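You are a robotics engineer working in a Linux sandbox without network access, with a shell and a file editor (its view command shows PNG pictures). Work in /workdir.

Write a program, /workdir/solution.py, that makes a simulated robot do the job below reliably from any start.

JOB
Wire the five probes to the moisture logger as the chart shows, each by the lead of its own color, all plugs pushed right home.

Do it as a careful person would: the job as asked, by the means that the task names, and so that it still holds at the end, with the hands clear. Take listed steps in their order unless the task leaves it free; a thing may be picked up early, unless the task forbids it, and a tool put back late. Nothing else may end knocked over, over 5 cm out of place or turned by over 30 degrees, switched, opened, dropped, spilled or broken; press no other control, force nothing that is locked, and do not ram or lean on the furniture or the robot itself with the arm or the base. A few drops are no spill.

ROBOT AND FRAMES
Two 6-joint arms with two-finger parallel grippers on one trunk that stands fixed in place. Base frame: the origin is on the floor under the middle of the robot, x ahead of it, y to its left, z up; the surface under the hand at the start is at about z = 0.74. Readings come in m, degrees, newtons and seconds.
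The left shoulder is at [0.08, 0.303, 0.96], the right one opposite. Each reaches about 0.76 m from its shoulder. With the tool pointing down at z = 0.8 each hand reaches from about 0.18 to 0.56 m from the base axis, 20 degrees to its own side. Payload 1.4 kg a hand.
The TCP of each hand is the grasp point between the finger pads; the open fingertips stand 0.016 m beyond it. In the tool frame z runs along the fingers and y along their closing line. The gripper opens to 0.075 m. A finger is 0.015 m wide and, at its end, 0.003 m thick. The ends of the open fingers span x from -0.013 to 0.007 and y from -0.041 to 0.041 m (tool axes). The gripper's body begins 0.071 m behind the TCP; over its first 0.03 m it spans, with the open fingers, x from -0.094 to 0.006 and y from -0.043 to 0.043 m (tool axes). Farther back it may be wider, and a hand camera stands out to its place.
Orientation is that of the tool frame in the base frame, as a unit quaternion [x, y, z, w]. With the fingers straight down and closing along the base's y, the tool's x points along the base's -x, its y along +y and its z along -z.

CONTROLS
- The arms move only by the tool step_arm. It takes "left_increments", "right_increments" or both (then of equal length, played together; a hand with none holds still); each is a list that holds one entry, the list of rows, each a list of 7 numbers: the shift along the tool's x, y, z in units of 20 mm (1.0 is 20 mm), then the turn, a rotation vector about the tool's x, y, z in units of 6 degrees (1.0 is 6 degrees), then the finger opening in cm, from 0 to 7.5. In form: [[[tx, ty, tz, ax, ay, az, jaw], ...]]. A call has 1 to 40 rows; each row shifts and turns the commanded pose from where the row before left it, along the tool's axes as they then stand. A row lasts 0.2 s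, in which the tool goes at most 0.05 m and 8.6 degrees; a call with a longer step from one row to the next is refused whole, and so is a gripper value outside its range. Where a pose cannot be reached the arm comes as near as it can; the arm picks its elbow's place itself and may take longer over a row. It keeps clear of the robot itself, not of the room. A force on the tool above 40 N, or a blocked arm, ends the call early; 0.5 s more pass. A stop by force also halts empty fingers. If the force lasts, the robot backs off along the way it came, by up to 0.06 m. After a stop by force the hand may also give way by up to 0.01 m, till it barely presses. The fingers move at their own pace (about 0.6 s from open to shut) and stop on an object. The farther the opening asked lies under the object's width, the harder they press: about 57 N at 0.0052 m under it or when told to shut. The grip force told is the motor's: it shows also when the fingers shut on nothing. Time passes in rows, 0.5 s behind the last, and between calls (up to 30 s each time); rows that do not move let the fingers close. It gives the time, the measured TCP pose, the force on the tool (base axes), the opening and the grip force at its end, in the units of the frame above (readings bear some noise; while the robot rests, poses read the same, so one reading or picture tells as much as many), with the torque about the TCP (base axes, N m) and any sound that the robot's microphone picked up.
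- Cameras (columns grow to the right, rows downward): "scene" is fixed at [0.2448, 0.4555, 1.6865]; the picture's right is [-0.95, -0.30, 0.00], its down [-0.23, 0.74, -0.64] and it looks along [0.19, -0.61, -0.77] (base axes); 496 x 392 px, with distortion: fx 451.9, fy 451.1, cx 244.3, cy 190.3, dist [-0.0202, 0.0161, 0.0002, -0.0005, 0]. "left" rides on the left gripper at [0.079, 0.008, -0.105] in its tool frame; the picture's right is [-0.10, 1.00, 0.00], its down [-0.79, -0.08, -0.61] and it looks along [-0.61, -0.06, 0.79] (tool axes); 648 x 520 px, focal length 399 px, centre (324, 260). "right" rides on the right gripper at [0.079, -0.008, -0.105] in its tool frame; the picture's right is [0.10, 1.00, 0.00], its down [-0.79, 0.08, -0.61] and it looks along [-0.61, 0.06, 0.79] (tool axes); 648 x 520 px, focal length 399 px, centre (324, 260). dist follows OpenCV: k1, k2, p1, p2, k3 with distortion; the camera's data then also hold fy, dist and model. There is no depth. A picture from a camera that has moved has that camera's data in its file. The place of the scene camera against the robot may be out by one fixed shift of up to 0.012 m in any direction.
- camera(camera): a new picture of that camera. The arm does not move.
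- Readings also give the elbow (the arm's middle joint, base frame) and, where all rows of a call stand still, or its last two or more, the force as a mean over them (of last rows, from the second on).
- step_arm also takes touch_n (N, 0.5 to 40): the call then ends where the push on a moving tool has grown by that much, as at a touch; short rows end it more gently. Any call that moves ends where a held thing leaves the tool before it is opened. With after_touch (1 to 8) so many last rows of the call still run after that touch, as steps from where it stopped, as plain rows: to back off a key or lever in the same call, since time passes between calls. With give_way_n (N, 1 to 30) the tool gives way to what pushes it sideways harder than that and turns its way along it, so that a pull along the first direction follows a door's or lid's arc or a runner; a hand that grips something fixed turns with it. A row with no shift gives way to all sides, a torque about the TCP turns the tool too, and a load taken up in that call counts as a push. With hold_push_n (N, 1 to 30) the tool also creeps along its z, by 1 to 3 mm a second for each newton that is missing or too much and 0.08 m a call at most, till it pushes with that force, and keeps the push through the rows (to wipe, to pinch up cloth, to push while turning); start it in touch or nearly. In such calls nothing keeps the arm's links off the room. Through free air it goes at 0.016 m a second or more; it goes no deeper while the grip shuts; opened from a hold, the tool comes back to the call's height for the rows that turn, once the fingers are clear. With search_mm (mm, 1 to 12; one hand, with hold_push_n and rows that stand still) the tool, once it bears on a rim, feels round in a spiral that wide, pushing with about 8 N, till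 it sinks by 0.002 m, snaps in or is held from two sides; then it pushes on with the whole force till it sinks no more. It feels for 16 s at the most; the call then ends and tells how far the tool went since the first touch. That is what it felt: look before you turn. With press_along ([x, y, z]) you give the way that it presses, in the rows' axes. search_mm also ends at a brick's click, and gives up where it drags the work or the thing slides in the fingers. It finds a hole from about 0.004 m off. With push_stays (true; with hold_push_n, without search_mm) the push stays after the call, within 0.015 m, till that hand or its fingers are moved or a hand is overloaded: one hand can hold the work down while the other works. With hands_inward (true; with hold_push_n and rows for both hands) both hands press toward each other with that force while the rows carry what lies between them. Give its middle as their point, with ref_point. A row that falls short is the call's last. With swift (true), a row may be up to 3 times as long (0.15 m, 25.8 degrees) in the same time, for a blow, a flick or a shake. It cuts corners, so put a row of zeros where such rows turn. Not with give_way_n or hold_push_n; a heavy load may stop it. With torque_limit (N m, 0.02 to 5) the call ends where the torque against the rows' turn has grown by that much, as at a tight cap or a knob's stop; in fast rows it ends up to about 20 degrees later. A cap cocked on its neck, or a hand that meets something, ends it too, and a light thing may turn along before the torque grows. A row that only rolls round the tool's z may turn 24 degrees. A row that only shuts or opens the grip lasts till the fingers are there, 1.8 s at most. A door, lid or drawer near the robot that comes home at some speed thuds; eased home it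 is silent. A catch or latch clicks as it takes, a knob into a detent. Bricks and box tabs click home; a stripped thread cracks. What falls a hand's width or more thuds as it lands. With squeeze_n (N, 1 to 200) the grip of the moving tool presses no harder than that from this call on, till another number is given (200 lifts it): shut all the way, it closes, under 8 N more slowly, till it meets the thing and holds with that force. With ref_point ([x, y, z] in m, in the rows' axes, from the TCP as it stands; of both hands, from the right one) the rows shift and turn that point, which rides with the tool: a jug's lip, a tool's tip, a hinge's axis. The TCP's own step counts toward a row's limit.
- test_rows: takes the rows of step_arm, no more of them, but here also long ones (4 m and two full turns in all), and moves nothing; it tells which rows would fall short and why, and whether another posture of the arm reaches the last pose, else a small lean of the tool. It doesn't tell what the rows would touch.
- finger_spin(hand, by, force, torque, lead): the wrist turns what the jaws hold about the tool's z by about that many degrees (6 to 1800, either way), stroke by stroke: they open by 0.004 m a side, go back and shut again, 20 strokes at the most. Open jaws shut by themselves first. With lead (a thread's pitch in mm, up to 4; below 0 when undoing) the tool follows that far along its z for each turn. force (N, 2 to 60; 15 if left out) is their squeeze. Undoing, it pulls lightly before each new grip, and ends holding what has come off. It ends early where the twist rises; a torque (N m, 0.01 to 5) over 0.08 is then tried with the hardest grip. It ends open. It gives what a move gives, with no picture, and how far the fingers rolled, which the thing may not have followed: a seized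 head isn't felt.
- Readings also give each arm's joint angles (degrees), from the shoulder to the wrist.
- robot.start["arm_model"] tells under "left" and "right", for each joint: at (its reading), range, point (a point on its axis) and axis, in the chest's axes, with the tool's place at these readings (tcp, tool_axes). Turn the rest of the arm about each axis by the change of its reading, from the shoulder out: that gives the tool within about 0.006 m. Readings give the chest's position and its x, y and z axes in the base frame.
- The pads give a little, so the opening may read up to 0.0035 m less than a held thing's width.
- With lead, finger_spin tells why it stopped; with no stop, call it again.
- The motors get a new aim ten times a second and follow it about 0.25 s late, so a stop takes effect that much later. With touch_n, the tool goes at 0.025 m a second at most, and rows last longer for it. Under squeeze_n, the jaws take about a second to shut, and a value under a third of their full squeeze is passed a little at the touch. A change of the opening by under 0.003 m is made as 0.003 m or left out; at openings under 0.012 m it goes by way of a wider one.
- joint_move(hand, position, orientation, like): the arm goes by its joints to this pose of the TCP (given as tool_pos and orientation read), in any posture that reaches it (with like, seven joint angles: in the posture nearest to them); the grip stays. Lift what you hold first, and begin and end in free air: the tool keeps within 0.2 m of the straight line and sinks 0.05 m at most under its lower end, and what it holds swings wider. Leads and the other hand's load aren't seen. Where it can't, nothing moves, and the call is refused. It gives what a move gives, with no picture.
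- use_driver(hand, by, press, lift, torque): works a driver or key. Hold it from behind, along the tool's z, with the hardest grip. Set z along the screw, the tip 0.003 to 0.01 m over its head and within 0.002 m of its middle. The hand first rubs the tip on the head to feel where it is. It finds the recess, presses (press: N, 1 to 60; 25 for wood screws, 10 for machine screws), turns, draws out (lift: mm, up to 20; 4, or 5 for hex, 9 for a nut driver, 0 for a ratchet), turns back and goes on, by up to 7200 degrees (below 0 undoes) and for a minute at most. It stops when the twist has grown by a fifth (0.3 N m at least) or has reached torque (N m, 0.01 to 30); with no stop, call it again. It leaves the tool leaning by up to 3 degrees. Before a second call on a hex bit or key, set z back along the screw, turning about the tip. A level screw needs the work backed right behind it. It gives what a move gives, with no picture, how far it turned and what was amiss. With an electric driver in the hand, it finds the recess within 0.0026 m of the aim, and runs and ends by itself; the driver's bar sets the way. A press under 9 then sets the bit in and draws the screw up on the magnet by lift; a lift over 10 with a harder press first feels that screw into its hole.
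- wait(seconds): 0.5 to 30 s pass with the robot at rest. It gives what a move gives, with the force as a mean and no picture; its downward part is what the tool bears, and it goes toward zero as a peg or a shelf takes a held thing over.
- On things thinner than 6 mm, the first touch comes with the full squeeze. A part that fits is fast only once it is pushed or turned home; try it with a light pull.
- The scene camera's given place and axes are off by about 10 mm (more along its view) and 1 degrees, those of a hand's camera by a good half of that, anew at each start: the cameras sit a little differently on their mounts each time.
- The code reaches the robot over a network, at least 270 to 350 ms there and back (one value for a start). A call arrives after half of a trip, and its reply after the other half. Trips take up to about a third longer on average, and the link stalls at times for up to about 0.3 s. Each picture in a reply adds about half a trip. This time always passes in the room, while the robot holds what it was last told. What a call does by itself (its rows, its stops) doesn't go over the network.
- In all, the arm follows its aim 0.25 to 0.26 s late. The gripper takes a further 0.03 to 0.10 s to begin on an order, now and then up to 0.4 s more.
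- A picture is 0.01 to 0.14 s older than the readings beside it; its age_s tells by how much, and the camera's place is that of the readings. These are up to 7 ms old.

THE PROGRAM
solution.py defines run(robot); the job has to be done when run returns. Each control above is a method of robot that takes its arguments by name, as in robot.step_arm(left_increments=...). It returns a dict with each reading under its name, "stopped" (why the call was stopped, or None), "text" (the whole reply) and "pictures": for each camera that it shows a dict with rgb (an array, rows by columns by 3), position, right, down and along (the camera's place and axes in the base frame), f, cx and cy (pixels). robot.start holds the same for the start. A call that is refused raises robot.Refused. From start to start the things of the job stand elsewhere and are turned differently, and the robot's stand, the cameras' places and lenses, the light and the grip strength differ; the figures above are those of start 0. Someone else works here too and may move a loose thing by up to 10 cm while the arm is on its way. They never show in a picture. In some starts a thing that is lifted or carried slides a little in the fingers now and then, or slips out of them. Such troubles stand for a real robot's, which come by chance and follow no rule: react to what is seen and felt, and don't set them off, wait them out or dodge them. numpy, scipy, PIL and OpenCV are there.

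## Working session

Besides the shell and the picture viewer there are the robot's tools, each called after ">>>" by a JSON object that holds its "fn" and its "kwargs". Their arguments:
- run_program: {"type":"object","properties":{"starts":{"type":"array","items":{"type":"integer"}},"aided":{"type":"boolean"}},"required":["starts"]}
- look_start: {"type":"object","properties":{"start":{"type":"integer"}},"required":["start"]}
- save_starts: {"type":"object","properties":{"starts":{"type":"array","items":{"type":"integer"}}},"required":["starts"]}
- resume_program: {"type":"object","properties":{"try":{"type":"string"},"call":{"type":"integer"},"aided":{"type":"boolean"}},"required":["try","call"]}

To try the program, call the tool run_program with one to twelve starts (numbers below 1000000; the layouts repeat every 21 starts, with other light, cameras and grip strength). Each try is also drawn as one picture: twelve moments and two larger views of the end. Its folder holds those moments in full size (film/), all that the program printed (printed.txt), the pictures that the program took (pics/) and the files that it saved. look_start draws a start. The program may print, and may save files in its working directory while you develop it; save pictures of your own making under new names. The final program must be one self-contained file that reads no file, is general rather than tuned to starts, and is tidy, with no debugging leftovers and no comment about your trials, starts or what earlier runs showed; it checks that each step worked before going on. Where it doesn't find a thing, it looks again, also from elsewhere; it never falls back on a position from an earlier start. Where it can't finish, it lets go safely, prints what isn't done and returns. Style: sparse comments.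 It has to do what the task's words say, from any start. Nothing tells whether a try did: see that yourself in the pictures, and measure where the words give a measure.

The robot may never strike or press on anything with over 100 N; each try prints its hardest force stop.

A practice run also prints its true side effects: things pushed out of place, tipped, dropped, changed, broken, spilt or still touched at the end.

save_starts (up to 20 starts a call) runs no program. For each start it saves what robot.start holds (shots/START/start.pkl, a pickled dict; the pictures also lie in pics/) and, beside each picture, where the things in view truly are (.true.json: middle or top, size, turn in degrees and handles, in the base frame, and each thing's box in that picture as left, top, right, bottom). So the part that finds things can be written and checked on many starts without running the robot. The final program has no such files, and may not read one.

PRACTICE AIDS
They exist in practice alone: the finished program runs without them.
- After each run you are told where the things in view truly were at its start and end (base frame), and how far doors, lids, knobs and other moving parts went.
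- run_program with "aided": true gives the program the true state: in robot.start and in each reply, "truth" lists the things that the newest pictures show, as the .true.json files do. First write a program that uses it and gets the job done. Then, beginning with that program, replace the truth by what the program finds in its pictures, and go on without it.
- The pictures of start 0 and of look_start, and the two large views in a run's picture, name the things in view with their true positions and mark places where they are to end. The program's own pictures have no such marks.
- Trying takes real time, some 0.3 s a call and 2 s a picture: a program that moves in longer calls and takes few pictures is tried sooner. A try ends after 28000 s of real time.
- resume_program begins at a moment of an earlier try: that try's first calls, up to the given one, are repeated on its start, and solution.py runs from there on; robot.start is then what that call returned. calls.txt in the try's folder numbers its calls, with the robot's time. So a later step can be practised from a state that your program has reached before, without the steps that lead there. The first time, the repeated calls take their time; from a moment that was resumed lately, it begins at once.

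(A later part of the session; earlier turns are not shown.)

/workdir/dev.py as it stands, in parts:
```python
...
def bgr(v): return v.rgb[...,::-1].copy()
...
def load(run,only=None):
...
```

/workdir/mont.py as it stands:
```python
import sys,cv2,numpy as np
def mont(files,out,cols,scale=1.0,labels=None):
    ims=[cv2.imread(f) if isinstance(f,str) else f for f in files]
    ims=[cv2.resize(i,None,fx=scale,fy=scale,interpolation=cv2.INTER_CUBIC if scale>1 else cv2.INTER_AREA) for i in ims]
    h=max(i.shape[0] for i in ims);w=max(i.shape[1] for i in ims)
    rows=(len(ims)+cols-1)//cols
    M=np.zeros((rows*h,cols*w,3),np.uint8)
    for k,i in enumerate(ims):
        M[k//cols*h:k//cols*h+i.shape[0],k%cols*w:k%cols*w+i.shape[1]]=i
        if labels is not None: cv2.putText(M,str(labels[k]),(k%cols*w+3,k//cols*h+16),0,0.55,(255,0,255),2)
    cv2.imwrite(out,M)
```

```bash
cd /workdir && cat src/bench.py src/job.py dev.py
```

```text
def outside(a, b):
    return np.hypot(np.maximum(a, 0), np.maximum(b, 0)) + np.minimum(np.maximum(a, b), 0)


class Bench:
    """Where the logger and the probes stand, and which plugs are in."""

    def __init__(self):
        self.logger = None
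        self.sockets = {}
        self.block_yaw = 0.0
        self.wiring = {}
        self.seated = set()
        self.ground = self.chart = None

    def ports(self, logger=None):
        x, y, yaw = self.logger if logger is None else logger
        return np.array([x, y, PORT_Z]) + np.outer(np.arange(-2, 3) * PORT_PITCH, [np.cos(yaw), np.sin(yaw), 0])

    def set_ports(self, points):
        along = points[-1] - points[0]
        self.logger = np.r_[points.mean(axis=0)[:2], np.arctan2(along[1], along[0])]

    def boxes(self):
        """The logger and the wood block: middle, long axis, half length, half width, top."""
        along = heading(np.degrees(self.logger[2]))
        boxes = [(flat(self.logger) - PORT_SETBACK * np.cross(UP, along), along, 0.12, 0.0425, PORT_Z)]
        if "green" in self.sockets:
            boxes.append((flat(self.sockets["green"]), heading(self.block_yaw), 0.07, 0.0475, PROBE_TOP))
        return boxes

    def posts(self):
        """All that is round: middle, radius, top."""
        posts = [(hole, 0.008, hole[2] + 0.042) for hole in (self.hole(*key) for key in self.seated)]
        for colour, socket in self.sockets.items():
            posts.append((socket, SOCKET_RADIUS, SOCKET_Z))
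            if colour == "white":
                posts += [(socket, 0.029, PROBE_TOP), (socket, 0.052, TABLE + 0.008)]
            elif colour != "green":
                posts.append((socket, 0.05, PROBE_TOP))
        return posts

    def hole(self, colour, end):
        return self.sockets[colour] if end == "probe" else self.ports()[self.wiring[colour]]

    def clearance(self, points, chart=True):
        """The distance of points from the nearest thing on the table."""
        sides = [(lengths((points - middle)[..., :2]) - radius, top) for middle, radius, top in self.posts()]
        for middle, along, long, wide, top in self.boxes():
            a, b = abs((points - middle) @ along) - long, abs((points - middle) @ np.cross(UP, along)) - wide
            sides.append((outside(a, b), top))
        room = np.min([outside(side, points[..., 2] - top) for side, top in sides], axis=0)
        if chart and self.chart is not None:
            room = np.minimum(room, self.mapped(self.chart, points) + 0.3 * (points[..., 2] - TABLE))
        return room

    def in_sight(self, view, points):
        """Whether nothing stands between the camera and points on the table."""
        rise = (view.origin - points) / (view.origin[2] - points[..., 2:])
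        seen = np.min([self.clearance(points + rise * h, False) for h in (0.004, 0.02, 0.035, 0.045, 0.06)], axis=0) > 0
        if self.chart is not None:
            seen &= (self.mapped(self.chart, points) > 0) & (self.mapped(self.ground, points) > -0.03)
        return seen

    @staticmethod
    def mapped(grid, points):
        return sample(grid, (points[..., 1::-1] - MAP_CORNER[::-1]) / MAP_CELL)

    def map_table(self, views):
        """Distances to the table's rim and to the foot of the chart, and how the wood block is turned."""
        points = np.dstack(np.meshgrid(*(np.arange(n) * MAP_CELL + c for n, c in zip(MAP_SIZE, MAP_CORNER)),
                                       [TABLE], indexing="ij"))
        bare = np.any([view.shows(points) & (sample(view.table, view.project(points)) > 0.5) for view in views], axis=0)
        disc = cv2.getStructuringElement(cv2.MORPH_ELLIPSE, (9, 9))
        room = self.clearance(points, False)
        top = cv2.morphologyEx(np.uint8(bare | (room < 0.015)), cv2.MORPH_OPEN, np.ones((3, 3)))
        top = cv2.morphologyEx(top, cv2.MORPH_CLOSE, disc)
        behind = points[..., 0] > self.logger[0] + 0.12
        top[behind & (room < 0.06)] = 1
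        labels = cv2.connectedComponents(top)[1]
        top = labels == np.median(labels[room < 0])

        def distance(mask):
            inner, outer = (cv2.distanceTransform(np.uint8(m), cv2.DIST_L2, 5) for m in (mask, ~mask))
            return (inner - outer) * MAP_CELL

        self.ground = distance(top)
        self.chart = distance(top | (points[..., 0] < self.logger[0] + 0.22) | (abs(points[..., 1] - self.logger[1]) > 0.4))
        self.turn_block(views)

    def turn_block(self, views):
        if "green" not in self.sockets:
            return
        rim = np.array([(a * 0.066, b * 0.0435, 0) for a in np.linspace(-1, 1, 13) for b in np.linspace(-1, 1, 9)
                        if max(abs(a), abs(b)) == 1])
        yaws = np.arange(0, 180, 1.5)
        points = at_height(self.sockets["green"], PROBE_TOP) + rim @ turns(UP, np.radians(yaws)).transpose(0, 2, 1)
        misses = sum(np.sum(view.shows(points) & (sample(view.shade("wood"), view.project(points)) < 0), axis=1)
                     for view in views if view.shows(self.sockets["green"]))
        if np.ndim(misses):
            self.block_yaw = yaws[sum(np.roll(misses, k) * (6 - abs(k)) for k in range(-5, 6)).argmin()]

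    def guess_sockets(self, sights):
        middle = self.ports()[2]
        for colour in COLOURS:
            points = np.reshape([view.on_plane(uv, SOCKET_Z) for view, _, sockets in sights
                                 for c, uv in sockets if c == colour], (-1, 3))
            points = points[(lengths(points - middle) < 0.5) & (abs(points[:, 0] - middle[0]) < 0.26)]
            if len(points):
                close = lengths(points[:, None] - points) < 0.04
                self.sockets[colour] = np.median(points[close[close.sum(axis=1).argmax()]], axis=0)

    def calibrate(self, arms, tips, sights, loose):
        """Fit the joints' and cameras' errors together with the places of the ports and sockets."""
        colours = list(self.sockets)
        marks = []
        for view, rings, sockets in sights:
            seen = [(5 + colours.index(c), uv) for c, uv in sockets
                    if c in colours and norm(view.on_plane(uv, SOCKET_Z) - self.sockets[c]) < (0.05 if loose else 0.015)]
            points = view.on_plane(rings, PORT_Z)
            row = row_of_ports(points)
            if row is not None:
                seen += enumerate(rings[row])
            elif not loose:
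                gaps = lengths(points[:, None] - self.ports())
                seen += [(gap.argmin(), uv) for gap, uv in zip(gaps, rings) if gap.min() < 0.012]
            if seen:
                marks.append((view, [k for k, _ in seen], np.array([uv for _, uv in seen])))
        errors = np.r_[np.radians([1, 1, 1, 2, 1.5, 3]), [0.01] * 3, np.radians([0.7] * 3)]
        spread = np.r_[errors, errors, 0.1, 0.1, 0.3, [0.1] * 2 * len(colours)]
        prior = np.r_[np.zeros(24), self.logger, np.ravel([self.sockets[c][:2] for c in colours])]

        def misses(x):
            arms[0].errors, arms[1].errors, self.logger = x[:12], x[12:24], x[24:27]
            self.sockets.update({c: np.r_[xy, SOCKET_Z] for c, xy in zip(colours, x[27:].reshape(-1, 2))})
            points = np.vstack([self.ports()] + [self.sockets[c] for c in colours])
            out = [(x - prior) / spread]
            for view, which, uv in marks:
                view.origin, view.axes = view.arm.eye(*view.arm.pose(view.q))
                out.append((view.project(points[which]) - uv).ravel())
            for view, uv in tips:
                view.origin, view.axes = view.arm.eye(np.zeros(3), np.eye(3))
                out.append((view.project(FINGERTIPS) - uv).ravel())
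            return np.concatenate(out)

        fit = least_squares(misses, np.r_[arms[0].errors, arms[1].errors, prior[24:]], x_scale=spread,
                            loss="soft_l1" if loose else "cauchy", f_scale=2.0, max_nfev=25)
        left = misses(fit.x)[len(prior):]
        for view, _, _ in sights:
            view.place()
        log('calibrated', len(left), np.median(abs(left)).round(2), np.mean(abs(left) > 3).round(2), self.logger * 1000, {c: s[:2] * 1000 for c, s in self.sockets.items()})
        for arm in arms: log(arm.side, np.degrees(arm.errors[:6]), arm.errors[6:9] * 1000, np.degrees(arm.errors[9:]))


class Unfinished(Exception):
    pass


class Job:
    def __init__(self, robot):
        self.robot = robot
        self.arms = [Arm(robot, side) for side in ("left", "right")]
        self.bench = Bench()

    def park(self, arm):
        outward = heading(60 * arm.sign)
        p = arm.base + 0.3 * outward + 1.05 * UP
        arm.swing(p, arm.upright(p, -outward, 25), 0)

    def viewpoint(self, arm, target, distance, roll=0):
        """A pose from which the camera looks down on the target, or None."""
        inward = unit(arm.base - flat(target))
        for lean, extra in sorted(itertools.product(range(0, 55, 6), range(-100, 101, 20)),
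                                  key=lambda c: c[0] + abs(c[1]) / 2):
            R = arm.upright(target, turn(UP * np.radians(roll + extra)) @ inward, lean)
            eye, axes = arm.eye(np.zeros(3), R)
            sight = axes @ unit([0, -0.3, 1])
            p = target - sight * max(distance, (0.89 + eye[2] - target[2]) / max(-sight[2], 0.3)) - eye
            if arm.margin(p, R) > 4:
                return p, R
        return None

    def nearest(self, point):
        return min(self.arms, key=lambda arm: norm(arm.base - flat(point)))

    def survey(self):
        bench, sights, tips = self.bench, [], []

        def shoot(arm, pose):
            if pose is not None:
                arm.swing(*pose)
                view = arm.look()
                sights.append((view, find_rings(view), find_sockets(view)))

        for arm in self.arms:
            self.park(arm)
        for arm in self.arms:
            for bearing, radius, lean in ((50, 0.3, 3), (30, 0.42, 10), (0, 0.42, 10), (0, 0.23, 0),
                                          (-40, 0.29, 3), (-32, 0.42, 10)):
                outward = heading(bearing * arm.sign)
                p = arm.base + radius * outward + UP
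                shoot(arm, (p, arm.upright(p, -outward, lean)))
            self.park(arm)
        for attempt in range(6):
            points = max((view.on_plane(rings, PORT_Z) for view, rings, _ in sights[::-1]),
                         key=lambda points: len(points) + 10 * (row_of_ports(points) is not None))
            if row_of_ports(points) is not None:
                bench.set_ports(points[row_of_ports(points)])
                break
            if len(points):
                target = np.median(points, axis=0)
                arm = self.nearest(target)
                shoot(arm, self.viewpoint(arm, target, 0.36, (0, 40, -40)[attempt % 3]))
                self.park(arm)
        else:
            raise Unfinished("the logger was not found")
        ports = bench.ports()
        for arm in sorted(self.arms, key=lambda arm: arm is self.nearest(ports[2])):
            if arm is self.nearest(ports[2]):
                shots = [(ports[0], 0.24, 70), (ports[1], 0.22, 10), (ports[2] + [0.06, 0, 0], 0.32, 0),
                         (ports[3], 0.22, -20), (ports[4], 0.24, -75)]
            else:
                end = ports[0 if arm.sign > 0 else 4]
                shots = [(end + [0.05, 0, 0], 0.3, 50), (end, 0.28, 0), (end + [0.1, 0.1 * arm.sign, 0], 0.28, -60)]
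            for target, distance, roll in shots:
                shoot(arm, self.viewpoint(arm, target, distance, roll))
            own = [view for view, _, _ in sights if view.arm is arm]
            pixels = find_fingertips(own)
            if pixels is not None:
                tips.append((own[0], pixels))
            if arm is not self.nearest(ports[2]):
                self.park(arm)
        bench.guess_sockets(sights)
        for loose in (True, False):
            bench.calibrate(self.arms, tips, sights, loose)
        arm = self.nearest(ports[2])
        outward = unit(flat(ports[2]) + [0.4, 0, 0] - arm.base)
        p = arm.base + 0.36 * outward + 1.05 * UP
        arm.jaw = 0
        arm.swing(p, arm.upright(p, -outward, 38))
        arm.look()


def run(robot):
    job = Job(Spy(robot))
    try:
        job.survey()
    finally:
        dump(job)
import pickle,glob,time,sys,json,os
from mont import mont
OFFLINE=True
for _f in ('core','dbg','view','arm','see','bench','job'): exec(compile(open(f'/workdir/src/{_f}.py').read(),f'/workdir/src/{_f}.py','exec'))
def bgr(v): return v.rgb[...,::-1].copy()
def dots(im,uv,c=(0,255,255),r=1):
    for p in np.reshape(uv,(-1,2)):
        if np.all(np.abs(p)<3000): cv2.circle(im,(int(round(p[0]*8)),int(round(p[1]*8))),int(r*8),c,-1,cv2.LINE_AA,3)
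class Fake:
    Refused=Exception
def load(run,only=None):
    run=run if run.startswith('runs') else 'runs/'+run
    S=pickle.load(open(run+'/state.pkl','rb')); r=Fake(); r.start=S['start']; job=Job(r)
    for a in job.arms: a.errors=S['errors'][a.side]
    job.bench.__dict__.update(S['bench']); views=[]
    files=sorted(glob.glob(run+'/pics/*.png'),key=lambda f:int(os.path.basename(f).split('_')[0])); files=[f for f in files if '/000_' not in f]
    files=files[-len(S['views']):]
    for d,f in zip(S['views'],files):
        if only is not None and d['n'] not in only: continue
        a=job.arms[d['side']=='right']; a.opening=d['opening']; a.q=d['q']
        v=View(dict(d['picture'],rgb=cv2.imread(f)[...,::-1]),a); v.n=d['n']; v.truth=d['truth']; v.file=f; views.append(v)
    return job,views
def load_rec(s):
    f=f'v/rec{s}.pkl'
    r=Fake(); r.start=pickle.load(open(f'shots/{s}/start.pkl','rb')); job=Job(r); views=[]
    for k,e in enumerate(pickle.load(open(f'runs/012_start{s}/rec.pkl','rb'))):
        a=job.arms[e['side']=='right']; a.opening=e['opening']; v=View(e['pic'],a); v.n=k; v.truth=e['truth']; views.append(v)
    b=job.bench
    if not os.path.exists(f):
        sights=[(v,find_rings(v),find_sockets(v)) for v in views]
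        for v,rings,_ in sights:
            P=v.on_plane(rings,PORT_Z); row=row_of_ports(P)
            if row is not None: b.set_ports(P[row])
        tips=[]
        for a in job.arms:
            own=[v for v in views[:12] if v.arm is a]; tips.append((own[0],find_fingertips(own)))
        b.guess_sockets(sights)
        for l in(True,False): b.calibrate(job.arms,tips,sights,l)
        pickle.dump((b.logger,b.sockets,[a.errors for a in job.arms]),open(f,'wb'))
    b.logger,b.sockets,E=pickle.load(open(f,'rb'))
    for a,e in zip(job.arms,E): a.errors=e
    for v in views: v.place()
    return job,views
def mosaic(job,V,z=0.743,cell=0.0015):
    y0=job.bench.logger[1]
    xs=np.arange(0.85,0.22,-cell); ys=np.arange(y0+0.62,y0-0.55,-cell)
    P=np.dstack(np.meshgrid(xs,ys,[z],indexing='ij')); best=np.zeros(P.shape[:2]); im=np.zeros(P.shape,np.uint8)
    for v in V:
        d=v.origin-P; w=d[...,2]/lengths(d)*v.shows(P); m=w>best; best[m]=w[m]; im[m]=sample(bgr(v),v.project(P))[m]
    return im,lambda p:np.stack([(ys[0]-p[...,1])/cell,(xs[0]-p[...,0])/cell],-1)
BGR=dict(blue=(255,120,0),green=(0,255,0),yellow=(0,255,255),white=(255,255,255),red=(0,0,255))
def draw_bench(job,im,px):
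    b=job.bench
    xs=np.arange(0.22,0.85,0.002); ys=np.arange(-1,1,0.002); P=np.dstack(np.meshgrid(xs,ys,[TABLE+0.02],indexing='ij'))
    dots(im,px(P[abs(b.clearance(P))<0.0008]),(255,0,255),0.5); dots(im,px(P[abs(b.mapped(b.ground,P))<0.0015]),(255,255,0),0.5)
```

```bash
cd /workdir && ls; ls runs | tail -30; ls src; wc -l src/e*.py e*.py 2>/dev/null; cat src/motion0.py
```

```text
build.sh
dev.py
e1.py
e2.py
e3.py
e4.py
e5.py
e6.py
e7.py
e8.py
ecommon.py
hs.py
kin.py
m1.py
mont.py
obs.pkl
param
pics
runs
sh.py
shots
solution.py
src
start0
t1.py
t2.out
t2.py
t3.py
t4.py
t5.py
t6.py
tr.py
v
006_start21
007_start0
007_start16
007_start4
007_start8
008_start16
008_start4
008_start8
009_start4
010_start4
011_start22
011_start23
011_start24
011_start26
011_start28
011_start30
011_start33
011_start34
011_start36
011_start38
012_start22
012_start23
012_start24
012_start26
012_start30
012_start33
012_start36
012_start38
013_start0
013_start15
arm.py
bench.py
core.py
dbg.py
job.py
motion0.py
see.py
view.py
   38 e1.py
   41 e2.py
   32 e3.py
   52 e4.py
   58 e5.py
   51 e6.py
   37 e7.py
   28 e8.py
   13 ecommon.py
  350 total


class Arm:
    def __init__(self, robot, side):
        self.robot, self.side = robot, side
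        self.kin = Kinematics(robot.start, side)
        self.read(robot.start)
        self.aim = (self.p, self.R)
        self.jaw = 7.5

    def read(self, reply):
        s = self.side
        self.p = np.array(reply[s + "_tool_pos"])
        self.R = Rot.from_quat(reply[s + "_orientation"]).as_matrix()
        self.q = self.kin.inverse(self.p, self.R)
        if np.isnan(self.q).any():
            self.q = np.radians(reply[s + "_joint angles"])[JOINTS]
        self.opening = reply[s + "_opening"]
        self.force = np.array(reply.get(s + "_mean force", reply[s + "_ft_force"]))
        self.reply = reply

    def line(self, p, R, step=0.03, angle=6.0, start=None):
        p0, R0 = start or self.aim
        rv = turn_of(R0.T @ R)
        n = int(np.ceil(max(norm(p - p0) / step, np.degrees(norm(rv)) / angle, 1)))
        return [(p0 + (p - p0) * k / n, R0 @ turn(rv * k / n)) for k in range(1, n + 1)]

    def rows(self, poses):
        rows, (p0, R0) = [], self.aim
        for p, R in poses:
            rows.append([float(v) for v in (*(R0.T @ (p - p0) / 0.02), *(np.degrees(turn_of(R0.T @ R)) / 6), self.jaw)])
            p0, R0 = p, R
        return rows

    def play(self, poses, rest=0, **options):
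        poses = list(poses) or [self.aim]
        poses += poses[-1:] * rest
        for k in range(0, len(poses), 40):
            part = poses[k:k + 40]
            reply = self.robot.step_arm(**{self.side + "_increments": [self.rows(part)]}, **options)
            self.read(reply)
            extra=[l for l in reply['text'].split('\n') if not any(w in l[:24] for w in ('t:','_tool_pos','_orientation','_ft_','_opening','_finger','_joint','_elbow','chest','_mean','joints allow'))]
            log(self.side,'t',reply['t'],'p',1000*self.p,'lag',1000*(part[-1][0]-self.p),'F',self.force,'open',self.opening,reply[self.side+'_finger_force'],extra)
            if reply["stopped"] or "out of reach" in reply["text"]:
                track = [self.aim] + part
                fine=[(a[0]+(b[0]-a[0])*u,a[1]) for a,b in zip(track,track[1:]) for u in np.linspace(0,1,21)]
                self.aim = min(fine, key=lambda a: norm(a[0]-self.p))
                return False
            self.aim = part[-1]
        return True

    def leading(self, q, q_from):
        now = self.kin.inverse(*self.aim)
        moving = np.abs(q - self.q) > np.radians(0.06)
        return self.kin.forward(np.where(moving, q + np.sign(q - q_from) * FRICTION_LAG, now))[:2]

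    def move(self, p, R, step=0.03, rest=2):
        p=np.array(p,float)
        path=[(self.p,self.R)]+self.line(p, R, 0.02, 5, (self.p, self.R))
        q=self.kin.inverse(p,R)
        if self.kin.margin(q)<0: log('UNREACHABLE',p,np.degrees(q))
        self.play(self.line(*self.leading(q, self.kin.inverse(*path[-2])), step), rest)
        log('   off',1000*(self.p-p),np.degrees(self.q-q))

    def shake(self,p,R,n=8,hi=1.5,lo=0.6,rep=1):
        q=self.kin.inverse(np.array(p,float),R)
        path=self.line(p,R)
        for k,a in enumerate(np.linspace(hi,lo,n)):
            path+=[self.kin.forward(q+(-1)**k*a*FRICTION_LAG*[1,1,-1,1,1,1])[:2]]*rep
        self.play(path+[(p,R)],1)
        log('   shake off',1000*(self.p-p),np.round(np.degrees(self.q-q),2).tolist())

    def swing(self, p,R):
        q0 = self.kin.inverse(*self.aim)
        q=self.kin.inverse(np.array(p,float),R)
        if self.kin.margin(q)<0: log('UNREACHABLE',p,np.degrees(q))
        q = q + np.sign(q-self.q)*FRICTION_LAG
        path=[self.kin.forward(q0+(q-q0)*u)[:2] for u in np.linspace(0,1,21)]
        n=int(np.ceil(20*max(max(norm(a[0]-b[0])/0.035,np.degrees(norm(turn_of(a[1].T@b[1])))/7) for a,b in zip(path,path[1:]))))+1
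        self.play([self.kin.forward(q0+(q-q0)*k/n)[:2] for k in range(1,n+1)],3)

    def grip(self, jaw, **k):
        self.jaw = jaw
        self.play([self.aim],**k)

    def look(self, name=None):
        r=self.robot.camera(camera=name or self.side)
        log('pic',r['taken'] if 'taken' in r else '', [(t['name'][:6],t['centre'],t.get('tilt'),t.get('yaw')) for t in r.get('truth',[]) if WATCH in t['name'] and 'plug' in t['name'] or 'logger' in t['name']])
        return r
```

View /workdir/start0/pics/000_scene.png

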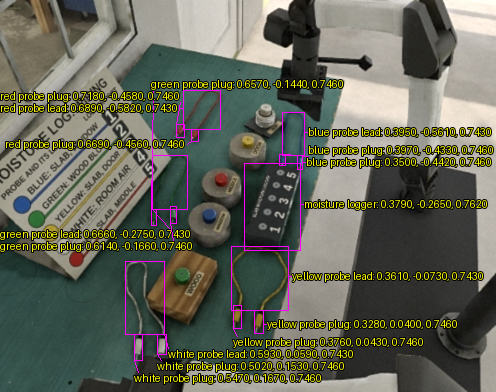

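```bash
cd /workdir && cat ecommon.py e5.py e6.py e7.py; ls param pics v | head -40
```

```text
import time, pickle
np.set_printoptions(precision=2,suppress=True,linewidth=200)
def pose(r, s):
    return np.array(r[s+'_tool_pos']), Rot.from_quat(r[s+'_orientation']).as_matrix()
def rows_to(p0,R0,p1,R1,jaw,v=0.025,w=7):
    rv=Rot.from_matrix(R0.T@R1).as_rotvec()
    n=int(max(1,np.ceil(np.linalg.norm(p1-p0)/v),np.ceil(np.degrees(np.linalg.norm(rv))/w)))
    rows=[];R=R0
    for i in range(n):
        rows.append([*(R.T@(p1-p0)/n/0.02),*(np.degrees(rv)/n/6),jaw]); R=R@rotv(rv/n)
    return [[float(x) for x in r] for r in rows]
DOWN=np.diag([-1.,1,-1])
def qof(r,s): return np.radians(r[s+'_joint angles'])[[0,1,3,4,5,6]]
def blue(pic,near,z=0.7465):
    h=cv2.cvtColor(pic['rgb'],cv2.COLOR_RGB2HSV)
    m=((h[...,0]>100)&(h[...,0]<125)&(h[...,1]>110)).astype(np.uint8)
    m=cv2.morphologyEx(m,cv2.MORPH_OPEN,cv2.getStructuringElement(2,(13,13)))
    n,lab,st,c=cv2.connectedComponentsWithStats(m)
    out=[]
    for i in range(1,n):
        v,u=np.nonzero(lab==i)
        d=pic['along']+np.outer(u-pic['cx'],pic['right'])/pic['f']+np.outer(v-pic['cy'],pic['down'])/pic['f']
        P=pic['position']+d*(z-pic['position'][2])/d[:,2:]
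        ax=np.linalg.svd(P-P.mean(0),full_matrices=False)[2][0]
        out.append((P.mean(0),ax*np.sign(ax[1])))
    log('blobs',[(1000*o[0],o[1]*100) for o in out])
    return min(out,key=lambda o:norm(o[0]-near))
def lean(h,deg):
    a=np.radians(deg); return frame(-UP*np.cos(a)-h*np.sin(a),h)
def run(robot):
    import json
    s=which_start(robot)
    T=[t for c in ['scene','left','right'] for t in json.load(open(f'/workdir/shots/{s}/pics/000_{c}.true.json'))['things']]
    sq,th0,ov={4:(2,30,0.015),8:(4,30,0.02),16:(7,35,0.025)}[s]
    lg=[t for t in T if 'logger' in t['name']][0]; C=np.array(lg['centre']); h=-heading(lg['yaw'])
    P=np.array(min([t['centre'] for t in T if t['name']=='blue probe plug']))
    A=Arm(robot,'right'); d=heading(90)
    A.jaw=3.2
    A.swing(P+[0,0,0.09],frame(-UP,d))
    P,d=blue(A.look()['pictures']['right'],P)
    A.move(P+[0,0,0.04],frame(-UP,d))
    P,d=blue(A.look()['pictures']['right'],P)
    Rg=frame(-UP,d); G=P-0.003*d
    A.move(G+[0,0,0.025],Rg)
    A.play(A.line(A.aim[0]-[0,0,0.04],A.aim[1],0.004),touch_n=4)
    A.grip(0,squeeze_n=sq); A.play([],3); A.look()
    R0=lean(h,th0); piv=np.array([0,0,0.0095]); L=0.034
    A.move(A.p+[0,0,0.04],Rg)
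    W=C-0.12*h; W[2]=0.762
    u=R0[:,0]
    A.move(W-0.03*h-L*u-R0@piv,R0)
    r=A.look(); c=min([np.array(t['centre']) for t in things(r,'blue probe plug')],key=lambda c:norm(c-A.p))
    tip=c+0.026*u
    off=(A.p+A.R@piv+L*A.R[:,0])-tip; log('offset',off*1000)
    Wr=W+off
    A.move(Wr-0.004*h-L*u-R0@piv,R0)
    A.look()
    phis=np.linspace(th0,85,15); path=[]
    for k in range(0,15):
        ph=np.radians(phis[k]); R=lean(h,np.interp(k,[0,14],[th0,15]))
        p=Wr-h*(L*np.cos(ph)-ov*min(1,(k+1)/3))+UP*L*(np.sin(np.radians(th0))+1.1*(np.sin(ph)-np.sin(np.radians(th0))))-R@piv
        path.append((p,R))
    A.play(path,2); A.look()
    A.move(A.p-0.015*h,A.aim[1]); A.look(); A.grip(0,squeeze_n=200); A.look()
    A.move(A.p+0.06*UP,A.aim[1]); A.look()
    A.move(C+[0,-0.04,0.1],lean(heading(150),15)); A.look()
    q0=A.kin.inverse(*A.aim); D=[]
    for a in np.r_[np.arange(0,2.5,0.15),np.arange(2.4,-1.5,-0.15),np.arange(-1.5,2,0.3)]:
        q=q0+np.radians(a)*np.array([0.6,1,-1,1,1,1])
        A.play([A.kin.forward(q)[:2]]); D.append(np.r_[q,A.q,A.p])
    np.save('stair.npy',D)
def rings(pic):
    g=cv2.GaussianBlur(cv2.cvtColor(pic['rgb'],cv2.COLOR_RGB2GRAY),(0,0),0.8)
    out=[]
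    for th in (70,):
        cs,hier=cv2.findContours((g>th).astype(np.uint8),cv2.RETR_CCOMP,cv2.CHAIN_APPROX_NONE)
        for c,hh in zip(cs,hier[0]):
            if hh[3]>=0 or not 500<cv2.contourArea(c)<5000: continue
            hull=cv2.convexHull(c)
            if len(hull)<8: continue
            e=cv2.fitEllipse(hull)
            if abs(cv2.contourArea(hull)/(np.pi*e[1][0]*e[1][1]/4)-1)<0.04 and cv2.contourArea(c)/cv2.contourArea(hull)>0.7 and min(e[1])/max(e[1])>0.6: out.append(e)
    return out
def run(robot):
    import pickle,json
    s=int(open('/workdir/param').read())
    st=pickle.load(open(f'/workdir/shots/{s}/start.pkl','rb'))
    robot.start=dict(st,**{k:v for k,v in robot.start.items() if k!='pictures'})
    A=Arm(robot,'right'); A.jaw=0
    A.read(robot.joint_move(hand='right',position=list(map(float,A.p)),orientation=list(map(float,Rot.from_matrix(A.R).as_quat()))))
    A.play([],3)
    tippx,L={4:((332.3,179),0.030),8:((335.4,179),0.034),16:((322.3,169),0.039)}[s]
    def plug(r):
        t=min(things(r,'blue probe plug'),key=lambda t:norm(np.array(t['centre'])-A.p))
        return np.sin(np.radians(t['tilt']))*heading(t['yaw'])+np.cos(np.radians(t['tilt']))*UP
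    r=A.look(); pic=r['pictures']['right']
    d=A.R.T@ray(pic,*tippx); o=A.R.T@(pic['position']-A.p); piv=np.array([0,0,0.0095])
    b=d@(piv-o); T=o+d*(b+np.sqrt(L*L-(norm(piv-o)**2-b*b))); log('tip',T*1000)
    R=turn(np.cross(plug(r),UP))@A.R
    def hole(near):
        pic=A.look()['pictures']['right']; out=[]
        for e in rings(pic):
            d=ray(pic,*e[0]); out.append(pic['position']+d*(0.785-pic['position'][2])/d[2])
        out.sort(key=lambda p:norm(p[:2]-near[:2]))
        if not out or norm(out[0][:2]-near[:2])>0.025: log('no ring'); return near
        if len(out)>1:
            k=0.0464/norm(out[0]-out[1]); 
            if abs(k-1)>0.2:k=1
        else: k=1
        H=pic['position']+(out[0]-pic['position'])*k
        log('hole',H*1000,'k',round(k,3),'tip-hole',(A.p+A.R@T-H)*1000)
        return H
    H=hole(A.p+A.R@T)
    A.move(H+0.02*UP-R@T,R); H=hole(H)
    A.move(H+0.006*UP-R@T,R); H=hole(H)
    A.move(H+0.004*UP-R@T,R); H=hole(H)
    A.play(A.line(A.aim[0]-0.02*UP,A.aim[1],0.003),touch_n=3); hole(H)
    down=list(map(float,A.aim[1].T@-UP))
    A.play([A.aim]*3,hold_push_n=25,search_mm=5,press_along=down); hole(H)
    A.play([],3);A.look()
    A.grip(2.5); A.look()
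    A.move(A.p+0.05*UP,A.R); A.look(); A.look('scene')
def port_outline(x):
    R=turn([x[3],x[4],0])@turn([0,0,x[5]])
    return [x[:3]+np.vstack([circle(r)+[0,k*0.0464,0] for k in (-1,0,1)])@R.T for r in (0.0096,0.0097)]
def run(robot):
    import pickle,json
    s=4
    st=pickle.load(open(f'/workdir/shots/{s}/start.pkl','rb'))
    robot.start=dict(st,**{k:v for k,v in robot.start.items() if k!='pictures'})
    A=Arm(robot,'right'); A.jaw=0
    def sync(p,R):
        A.read(robot.joint_move(hand='right',position=list(map(float,p)),orientation=list(map(float,Rot.from_matrix(R).as_quat())))); A.aim=(p,R); A.play([],2)
    sync(A.p,A.R)
    tippx=(332.0,181)
    def plug(r):
        t=min(things(r,'blue probe plug'),key=lambda t:norm(np.array(t['centre'])-A.p))
        return np.sin(np.radians(t['tilt']))*heading(t['yaw'])+np.cos(np.radians(t['tilt']))*UP
    r=A.look(); V=View(r['pictures']['right'])
    T=np.array([0.0099,0.0041,0.0375])
    R=turn(UP*np.radians(25))@turn(np.cross(plug(r),UP))@A.R
    X=np.array([0.3846,-0.2552,0.7868,0,0,0]); 
    def hole(X,reach=(5,3,2)):
        V=View(A.look()['pictures']['right'])
        X,ok=fit_outline(V,V.tone.mean(2),port_outline,X,np.array([.01,.01,.01,.1,.1,.1]),reach)
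        n=turn([X[3],X[4],0])[:,2]; d=V.rays(tippx); P=V.origin+d*((X[:3]-V.origin)@n)/(d@n)
        log('hole',X[:3]*1000,np.degrees(X[3:]),ok.sum(),'tip-hole',(A.p+A.R@T-X[:3])*1000,'seen',(P-X[:3])*1000)
        return X,P-X[:3]
    A.move(X[:3]+0.02*UP-R@T,R); X,_=hole(X,(20,12,6,3,2))
    A.move(X[:3]+0.005*UP-R@T,R); X,_=hole(X)
    A.move(X[:3]+0.003*UP-R@T,R); X,_=hole(X)
    A.play(A.line(A.aim[0]-0.02*UP,A.aim[1],0.003),touch_n=3); X,e=hole(X)
    z0=A.p[2]
    for k in range(12):
        A.play([(A.aim[0]-unit(e)*0.003-UP*(0.0025 if k<4 else 0),A.aim[1])]); X,e=hole(X)
        if A.p[2]<z0-0.003: break
    for k in range(10):
        A.play([(A.aim[0]-UP*0.004,A.aim[1])],2); 
        if k%3==0: A.look()
param

pics:

v:
a.png
b.png
rec22.pkl
rec23.pkl
rec24.pkl
rec26.pkl
rec33.pkl
sc0.png
sc1.png
sc2.png
```

```bash
cd /workdir && for r in 008_start4 009_start4 010_start4; do echo == $r; ls runs/$r runs/$r/pics | tr '\n' ' ' | head -c 900; echo; done; cut -c1-220 runs/010_start4/log.txt | head -70
```

```text
== 008_start4
runs/008_start4: calls.txt film film.png log.txt pics printed.txt solution.py stair.npy  runs/008_start4/pics: 000_left.json 000_left.png 000_right.json 000_right.png 000_scene.json 000_scene.png 002_right.json 002_right.png 005_right.json 005_right.png 011_right.json 011_right.png 015_right.json 015_right.png 017_right.json 017_right.png 020_right.json 020_right.png 022_right.json 022_right.png 024_right.json 024_right.png 027_right.json 027_right.png 029_right.json 029_right.png 
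== 009_start4
runs/009_start4: calls.txt film film.png log.txt pics printed.txt solution.py  runs/009_start4/pics: 033_right.json 033_right.png 034_right.json 034_right.png 036_right.json 036_right.png 039_right.json 039_right.png 041_right.json 041_right.png 043_right.json 043_right.png 046_right.json 046_right.png 048_right.json 048_right.png 050_right.json 050_right.png 053_right.json 053_right.png 054_scene.json 054_scene.png 
== 010_start4
runs/010_start4: calls.txt film film.png log.txt pics printed.txt solution.py  runs/010_start4/pics: 034_right.json 034_right.png 036_right.json 036_right.png 038_right.json 038_right.png 041_right.json 041_right.png 043_right.json 043_right.png 046_right.json 046_right.png 048_right.json 048_right.png 050_right.json 050_right.png 052_right.json 052_right.png 055_right.json 055_right.png 057_right.json 057_right.png 062_right.json 062_right.png 067_right.json 067_right.png 071_right.json 071_right.png 
right t 38.8 p [ 379.3 -259.9  856.8] lag [0.1 0.6 0.3] F [ 0.4 -0.3  0.1] open 0.0119 50.4 []
pic  [('blue p', [0.38, -0.263, 0.845], 11, -20.0), ('blue p', [0.433, -0.335, 0.747], 88, -145.0), ('moistu', [0.375, -0.218, 0.762], 0, -90.0)]
right t 41.6 p [ 374.7 -262.1  843.3] lag [1.8 1.8 3.9] F [ 5.4  1.2 -0.5] open 0.0119 51.1 []
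   off [-1.8 -2.1 -1.3] [-0.2  0.1  0.1  0.3  0.3  0.3]
pic  [('blue p', [0.378, -0.264, 0.83], 1, 4.0), ('blue p', [0.433, -0.335, 0.747], 88, -146.0), ('moistu', [0.375, -0.218, 0.762], 0, -90.0)]
hole [ 383.2 -255.9  787.8] [ 2.5 -5.4 -1.3] 94 tip-hole [-0.6 -1.6 17.6] seen [21.7 -1.4  2. ]
right t 43.6 p [ 371.2 -260.6  827.8] lag [-1.1  2.3 -4.8] F [ 0.2 -0.5  3. ] open 0.0119 51.8 []
   off [-3.8  0.1 -2.8] [ 0.   0.3  0.2  0.5 -0.1  0.1]
pic  [('blue p', [0.375, -0.264, 0.815], 2, 5.0), ('blue p', [0.433, -0.335, 0.747], 88, -146.0), ('moistu', [0.375, -0.218, 0.762], 0, -90.0)]
hole [ 382.1 -255.7  787.1] [ 2.4 -4.9 -1.2] 93 tip-hole [-3.4 -0.1  2.7] seen [ 1.8 -0.5  0.1]
right t 45.5 p [ 372.2 -260.3  827.8] lag [ 2.  -1.   2.8] F [ 4.6 -0.2 -0.3] open 0.0119 51.3 []
   off [-1.8  0.2 -0.1] [ 0.2 -0.  -0.1  0.7  0.2  0.1]
pic  [('blue p', [0.376, -0.263, 0.814], 1, 5.0), ('blue p', [0.433, -0.335, 0.747], 88, -146.0), ('moistu', [0.375, -0.218, 0.762], 0, -90.0)]
hole [ 382.3 -256.3  788.1] [ 2.2 -5.1 -1.2] 92 tip-hole [-2.2  0.7  1.8] seen [1.3 0.3 0.1]
right t 48.0 p [ 376.3 -260.5  824.7] lag [ -2.1  -0.8 -14.1] F [ 0.1 -0.3 -1.6] open 0.0119 51.2 ["stopped in row 6 (right hand): the force on the tool changed by as much as was asked; the commanded pose now lies on the
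pic  [('blue p', [0.38, -0.262, 0.811], 1, 5.0), ('blue p', [0.433, -0.335, 0.747], 88, -146.0), ('moistu', [0.375, -0.218, 0.762], 0, -90.0)]
hole [ 381.9 -256.4  788. ] [ 2.3 -4.9 -1.3] 93 tip-hole [ 3.3  0.7 -0.9] seen [3.3 0.9 0.3]
right t 49.6 p [ 374.5 -261.1  823.6] lag [-3.2 -1.  -1.7] F [3.6 1.8 0.9] open 0.0119 50.9 []
pic  [('blue p', [0.378, -0.263, 0.81], 0, 5.0), ('blue p', [0.433, -0.335, 0.747], 88, -146.0), ('moistu', [0.375, -0.218, 0.762], 0, -90.0)]
hole [ 382.1 -257.   788. ] [ 2.2 -4.8 -1.3] 92 tip-hole [ 1.1  0.8 -2.1] seen [-0.   0.6  0. ]
right t 51.1 p [ 374.8 -262.2  823. ] lag [-3.4 -2.9 -3.7] F [3.8 1.9 1.5] open 0.0119 50.8 []
pic  [('blue p', [0.379, -0.263, 0.81], 1, 5.0), ('blue p', [0.433, -0.335, 0.747], 88, -146.0), ('moistu', [0.375, -0.218, 0.762], 0, -90.0)]
hole [ 382.1 -258.5  787.6] [ 2.3 -4.7 -1.4] 92 tip-hole [ 1.6  1.1 -2.3] seen [-0.2  0.3 -0. ]
right t 52.6 p [ 375.1 -263.4  822.5] lag [-1.8 -4.  -5.7] F [-0.1  0.7  3. ] open 0.0119 50.7 []
pic  [('blue p', [0.379, -0.264, 0.81], 1, 5.0), ('blue p', [0.433, -0.335, 0.747], 88, -146.0), ('moistu', [0.375, -0.218, 0.762], 0, -90.0)]
hole [ 382.2 -258.6  787.4] [ 2.2 -4.8 -1.6] 93 tip-hole [ 1.9  0.  -2.5] seen [ 0.1 -0.5 -0. ]
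right t 54.2 p [ 375.1 -262.9  822.3] lag [-2.2 -1.5 -7.9] F [0.6 0.  3.8] open 0.0119 51.3 []
pic  [('blue p', [0.38, -0.264, 0.809], 1, 5.0), ('blue p', [0.433, -0.335, 0.747], 88, -146.0), ('moistu', [0.375, -0.218, 0.762], 0, -90.0)]
hole [ 382.1 -258.1  787.3] [ 2.3 -4.7 -1.5] 92 tip-hole [ 2.1  0.1 -2.6] seen [ 0.2 -0.4  0. ]
right t 55.8 p [ 374.9 -260.9  821.4] lag [-3.4 -0.8 -7. ] F [ 0.  -0.7  4.1] open 0.0119 50.7 []
pic  [('blue p', [0.379, -0.263, 0.809], 1, 5.0), ('blue p', [0.433, -0.335, 0.747], 88, -146.0), ('moistu', [0.375, -0.218, 0.762], 0, -90.0)]
hole [ 381.7 -256.6  787.7] [ 2.3 -4.7 -1.3] 92 tip-hole [ 2.3  0.7 -3.9] seen [-0.9  0.1 -0.1]
right t 57.8 p [ 375.  -261.1  819.7] lag [-3.5 -0.6 -9.3] F [-0.5 -0.6  5.5] open 0.0119 50.5 []
pic  [('blue p', [0.379, -0.263, 0.807], 1, 5.0), ('blue p', [0.433, -0.335, 0.747], 88, -146.0), ('moistu', [0.375, -0.218, 0.762], 0, -90.0)]
right t 59.7 p [ 375.  -260.9  816.6] lag [ -3.5  -0.8 -10.2] F [-0.9 -0.8  6.6] open 0.0119 51.0 []
right t 61.1 p [ 375.1 -261.1  815. ] lag [ -3.6  -0.6 -12.6] F [-2.1 -1.2  9.2] open 0.0119 50.9 []
right t 62.6 p [ 375.  -260.7  813.2] lag [ -3.5  -1.  -14.8] F [-3.3 -0.9 12.8] open 0.0119 50.7 []
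pic  [('blue p', [0.379, -0.263, 0.801], 1, 5.0), ('blue p', [0.433, -0.335, 0.747], 88, -146.0), ('moistu', [0.375, -0.218, 0.762], 0, -90.0)]
right t 64.5 p [ 375.  -260.7  809.6] lag [ -3.5  -1.  -15.2] F [-3.4 -0.5 13. ] open 0.0119 51.6 ['heard: snap']
right t 65.9 p [ 375.2 -261.1  808.6] lag [ -3.7  -0.6 -18.2] F [-4.  -0.8 16.9] open 0.0119 51.1 []
right t 67.4 p [ 375.2 -261.3  808.2] lag [ -3.7  -0.4 -21.8] F [-6.1 -0.8 21.3] open 0.0119 50.9 []
pic  [('blue p', [0.38, -0.263, 0.797], 1, 5.0), ('blue p', [0.433, -0.335, 0.747], 88, -146.0), ('moistu', [0.375, -0.218, 0.762], 0, -90.0)]
right t 69.4 p [ 375.3 -261.2  807.6] lag [ -3.8  -0.5 -25.2] F [-8.9 -1.1 26.2] open 0.0119 50.9 []
right t 70.8 p [ 374.1 -261.4  804.9] lag [ -2.6  -0.3 -26.5] F [-10.4  -0.9  30.1] open 0.0119 51.0 []
right t 72.2 p [ 373.8 -261.2  804.2] lag [ -2.3  -0.5 -29.8] F [-11.2  -1.4  32.4] open 0.0119 50.4 []
pic  [('blue p', [0.38, -0.263, 0.797], 1, 6.0), ('blue p', [0.433, -0.335, 0.747], 88, -146.0), ('moistu', [0.375, -0.218, 0.762], 0, -90.0)]
```

```bash
cd /workdir && cat mont.py; python3 -c "
from mont import mont
import cv2,glob
fs=['runs/008_start4/pics/%s_right.png'%k for k in ('005','011','017','020','024','029')]
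import numpy as np
ims=[cv2.imread(f) for f in fs]
cv2.imwrite('v/a.png',np.vstack([np.hstack(ims[:3]),np.hstack(ims[3:])]))
"; python3 -c "
import json;print(json.dumps(json.load(open('/workdir/shots/0/pics/000_scene.true.json')))[:2500])"
```

```text
import sys,cv2,numpy as np
def mont(files,out,cols,scale=1.0,labels=None):
    ims=[cv2.imread(f) if isinstance(f,str) else f for f in files]
    ims=[cv2.resize(i,None,fx=scale,fy=scale,interpolation=cv2.INTER_CUBIC if scale>1 else cv2.INTER_AREA) for i in ims]
    h=max(i.shape[0] for i in ims);w=max(i.shape[1] for i in ims)
    rows=(len(ims)+cols-1)//cols
    M=np.zeros((rows*h,cols*w,3),np.uint8)
    for k,i in enumerate(ims):
        M[k//cols*h:k//cols*h+i.shape[0],k%cols*w:k%cols*w+i.shape[1]]=i
        if labels is not None: cv2.putText(M,str(labels[k]),(k%cols*w+3,k//cols*h+16),0,0.55,(255,0,255),2)
    cv2.imwrite(out,M)
{"time_s": 0.0, "things": [{"name": "blue probe lead", "centre": [0.395, -0.561, 0.743], "corners": [[0.402, -0.457, 0.746], [0.354, -0.465, 0.746], [0.396, -0.648, 0.742], [0.428, -0.643, 0.742]], "top_z": 0.746, "box": [282, 112, 304, 155]}, {"name": "blue probe plug", "centre": [0.35, -0.442, 0.746], "size": [0.013, 0.013, 0.052], "yaw": 19.0, "tilt": 90, "foot_top_z": [0.74, 0.753], "box": [297, 155, 302, 169]}, {"name": "blue probe plug", "centre": [0.397, -0.433, 0.746], "size": [0.013, 0.013, 0.052], "yaw": 34.0, "tilt": 90, "foot_top_z": [0.74, 0.753], "box": [279, 154, 285, 165]}, {"name": "green probe lead", "centre": [0.666, -0.275, 0.743], "corners": [[0.668, -0.166, 0.746], [0.625, -0.187, 0.746], [0.66, -0.364, 0.742], [0.694, -0.353, 0.742]], "top_z": 0.746, "box": [152, 155, 187, 209]}, {"name": "green probe plug", "centre": [0.614, -0.166, 0.746], "size": [0.013, 0.013, 0.052],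 "yaw": -161.0, "tilt": 90, "foot_top_z": [0.74, 0.753], "box": [170, 206, 176, 223]}, {"name": "green probe plug", "centre": [0.657, -0.144, 0.746], "size": [0.013, 0.013, 0.052], "yaw": -159.0, "tilt": 90, "foot_top_z": [0.74, 0.753], "box": [151, 209, 156, 225]}, {"name": "yellow probe lead", "centre": [0.361, -0.073, 0.743], "corners": [[0.378, 0.019, 0.746], [0.33, 0.016, 0.746], [0.33, -0.136, 0.742], [0.402, -0.134, 0.742]], "top_z": 0.746, "box": [231, 246, 288, 310]}, {"name": "yellow probe plug", "centre": [0.328, 0.04, 0.746], "size": [0.013, 0.013, 0.052], "yaw": 141.0, "tilt": 90, "foot_top_z": [0.74, 0.753], "box": [254, 310, 263, 333]}, {"name": "yellow probe plug", "centre": [0.376, 0.043, 0.746], "size": [0.013, 0.013, 0.052], "yaw": 10.0, "tilt": 90, "foot_top_z": [0.74, 0.753], "box": [233, 305, 241, 328]}, {"name": "white probe lead", "centre": [0.593, 0.059, 0.743], "corners": [[0.555, 0.145, 0.746], [0.509, 0.13, 0.746], [0.629, -0.018, 0.742], [0.655, -0.002, 0.742]], "top_z": 0.746, "box": [125, 261, 164, 334]}, {"name": "white probe plug", "centre": [0.502, 0.153, 0.746], "size": [0.013, 0.013, 0.052], "yaw": -171.0, "tilt": 90, "foot_top_z": [0.74, 0.753], "box": [157, 334, 166, 354]}, {"name": "white probe plug", "centre": [0.547, 0.167, 0.746], "size": [0.013, 0.013, 0.052], "yaw": -171.0, "tilt": 90, "foot_top_z": [0.74, 0.753], "box": [134, 334, 142, 360]}, {"name": "red probe lead", "centre": [0.689, -0.582, 0.743], "corners": [[0.669, -0.48, 0.746], [0.666, -0.662, 0.742], [0.707, -0.663, 0.742], [0.717, -0.482, 0.746]], "top_z": 0.746
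```

View /workdir/v/a.png

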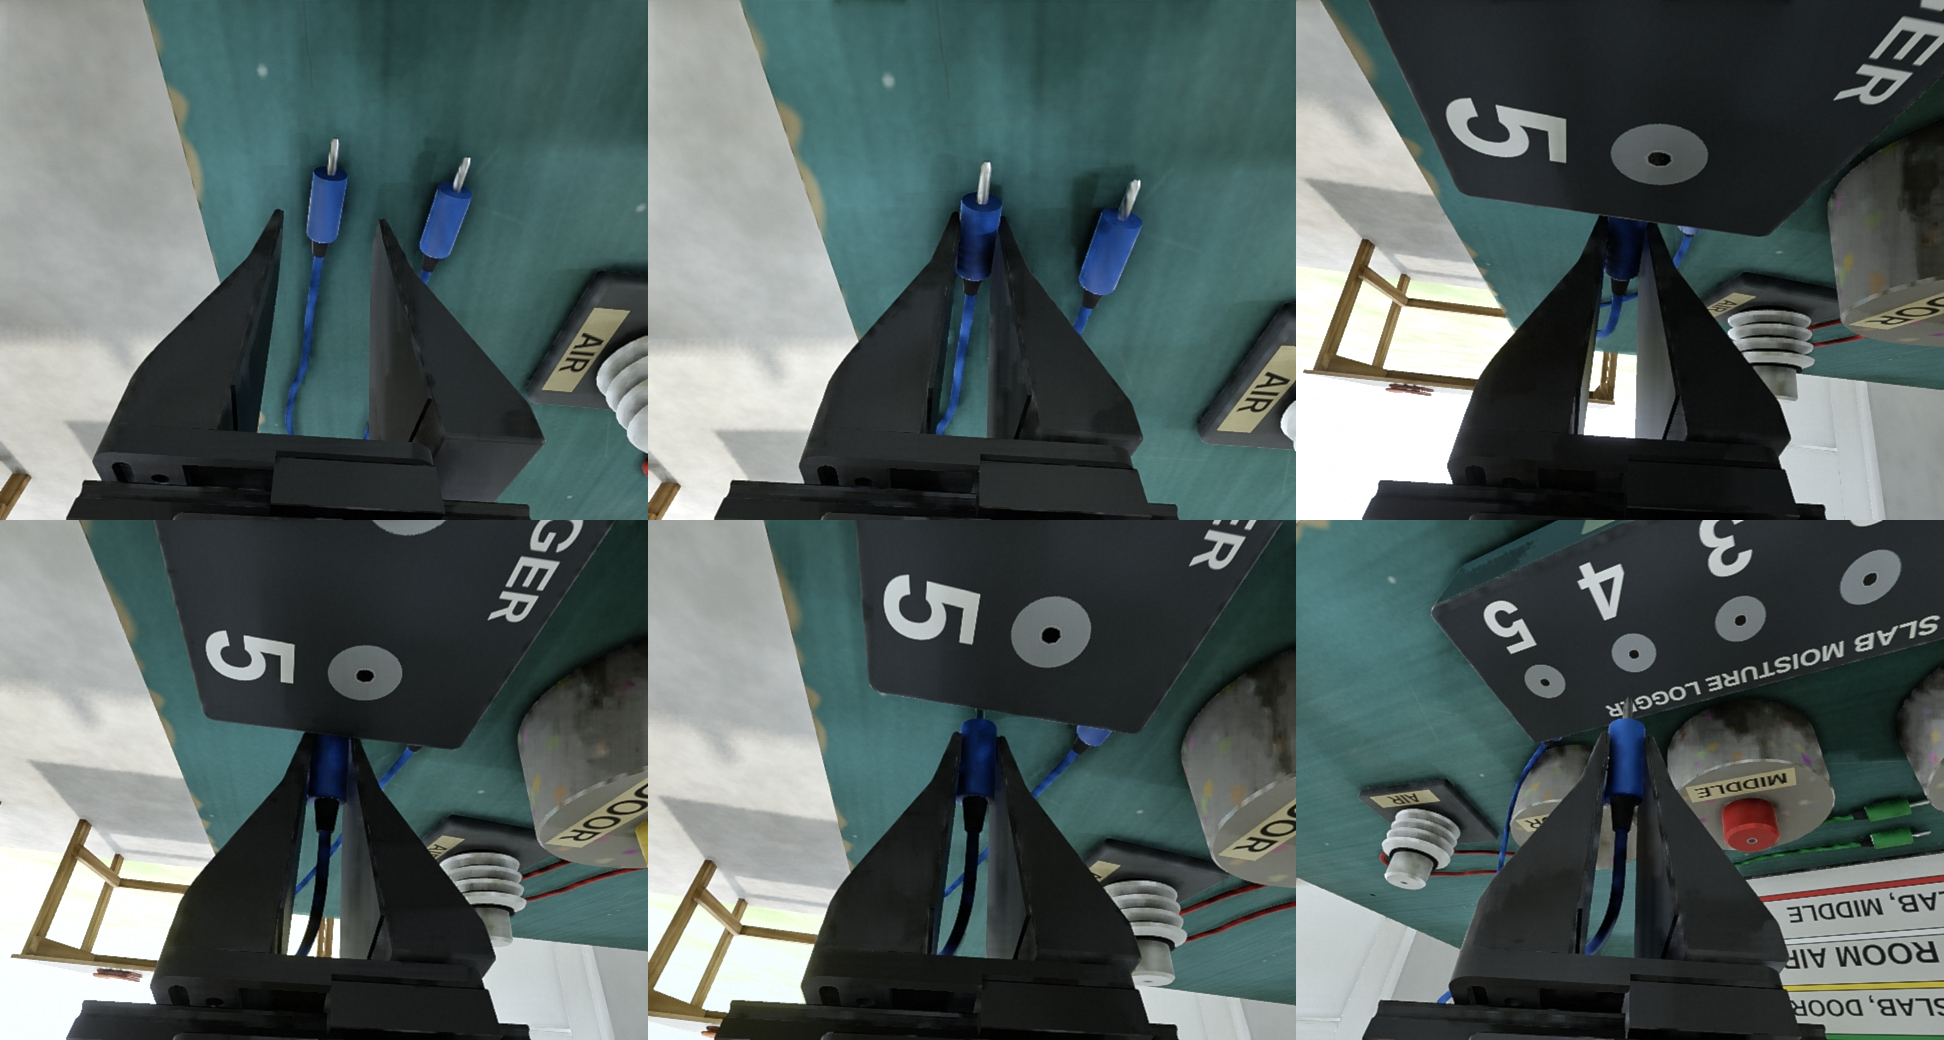

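```bash
cd /workdir && python3 -c "
from dev import *
ims=[]
for r in ('013_start0','013_start15'):
    job,V=load(r); ims.append(bgr(V[-1])[::-1,::-1]); print(len(V),V[-1].origin,V[-1].axes[:,2],[ (t['name'],t['centre']) for t in V[-1].truth if 'chart' in t['name']], job.bench.logger)
mont(ims,'v/a.png',2)
"
```

```text
22 [ 0.3 -0.3  1.1] [ 1.   0.1 -0.2] [] [ 0.4 -0.3 -1.6]
22 [0.3 0.3 1.1] [ 1.  -0.1 -0.3] [] [ 0.4  0.3 -1.5]
```

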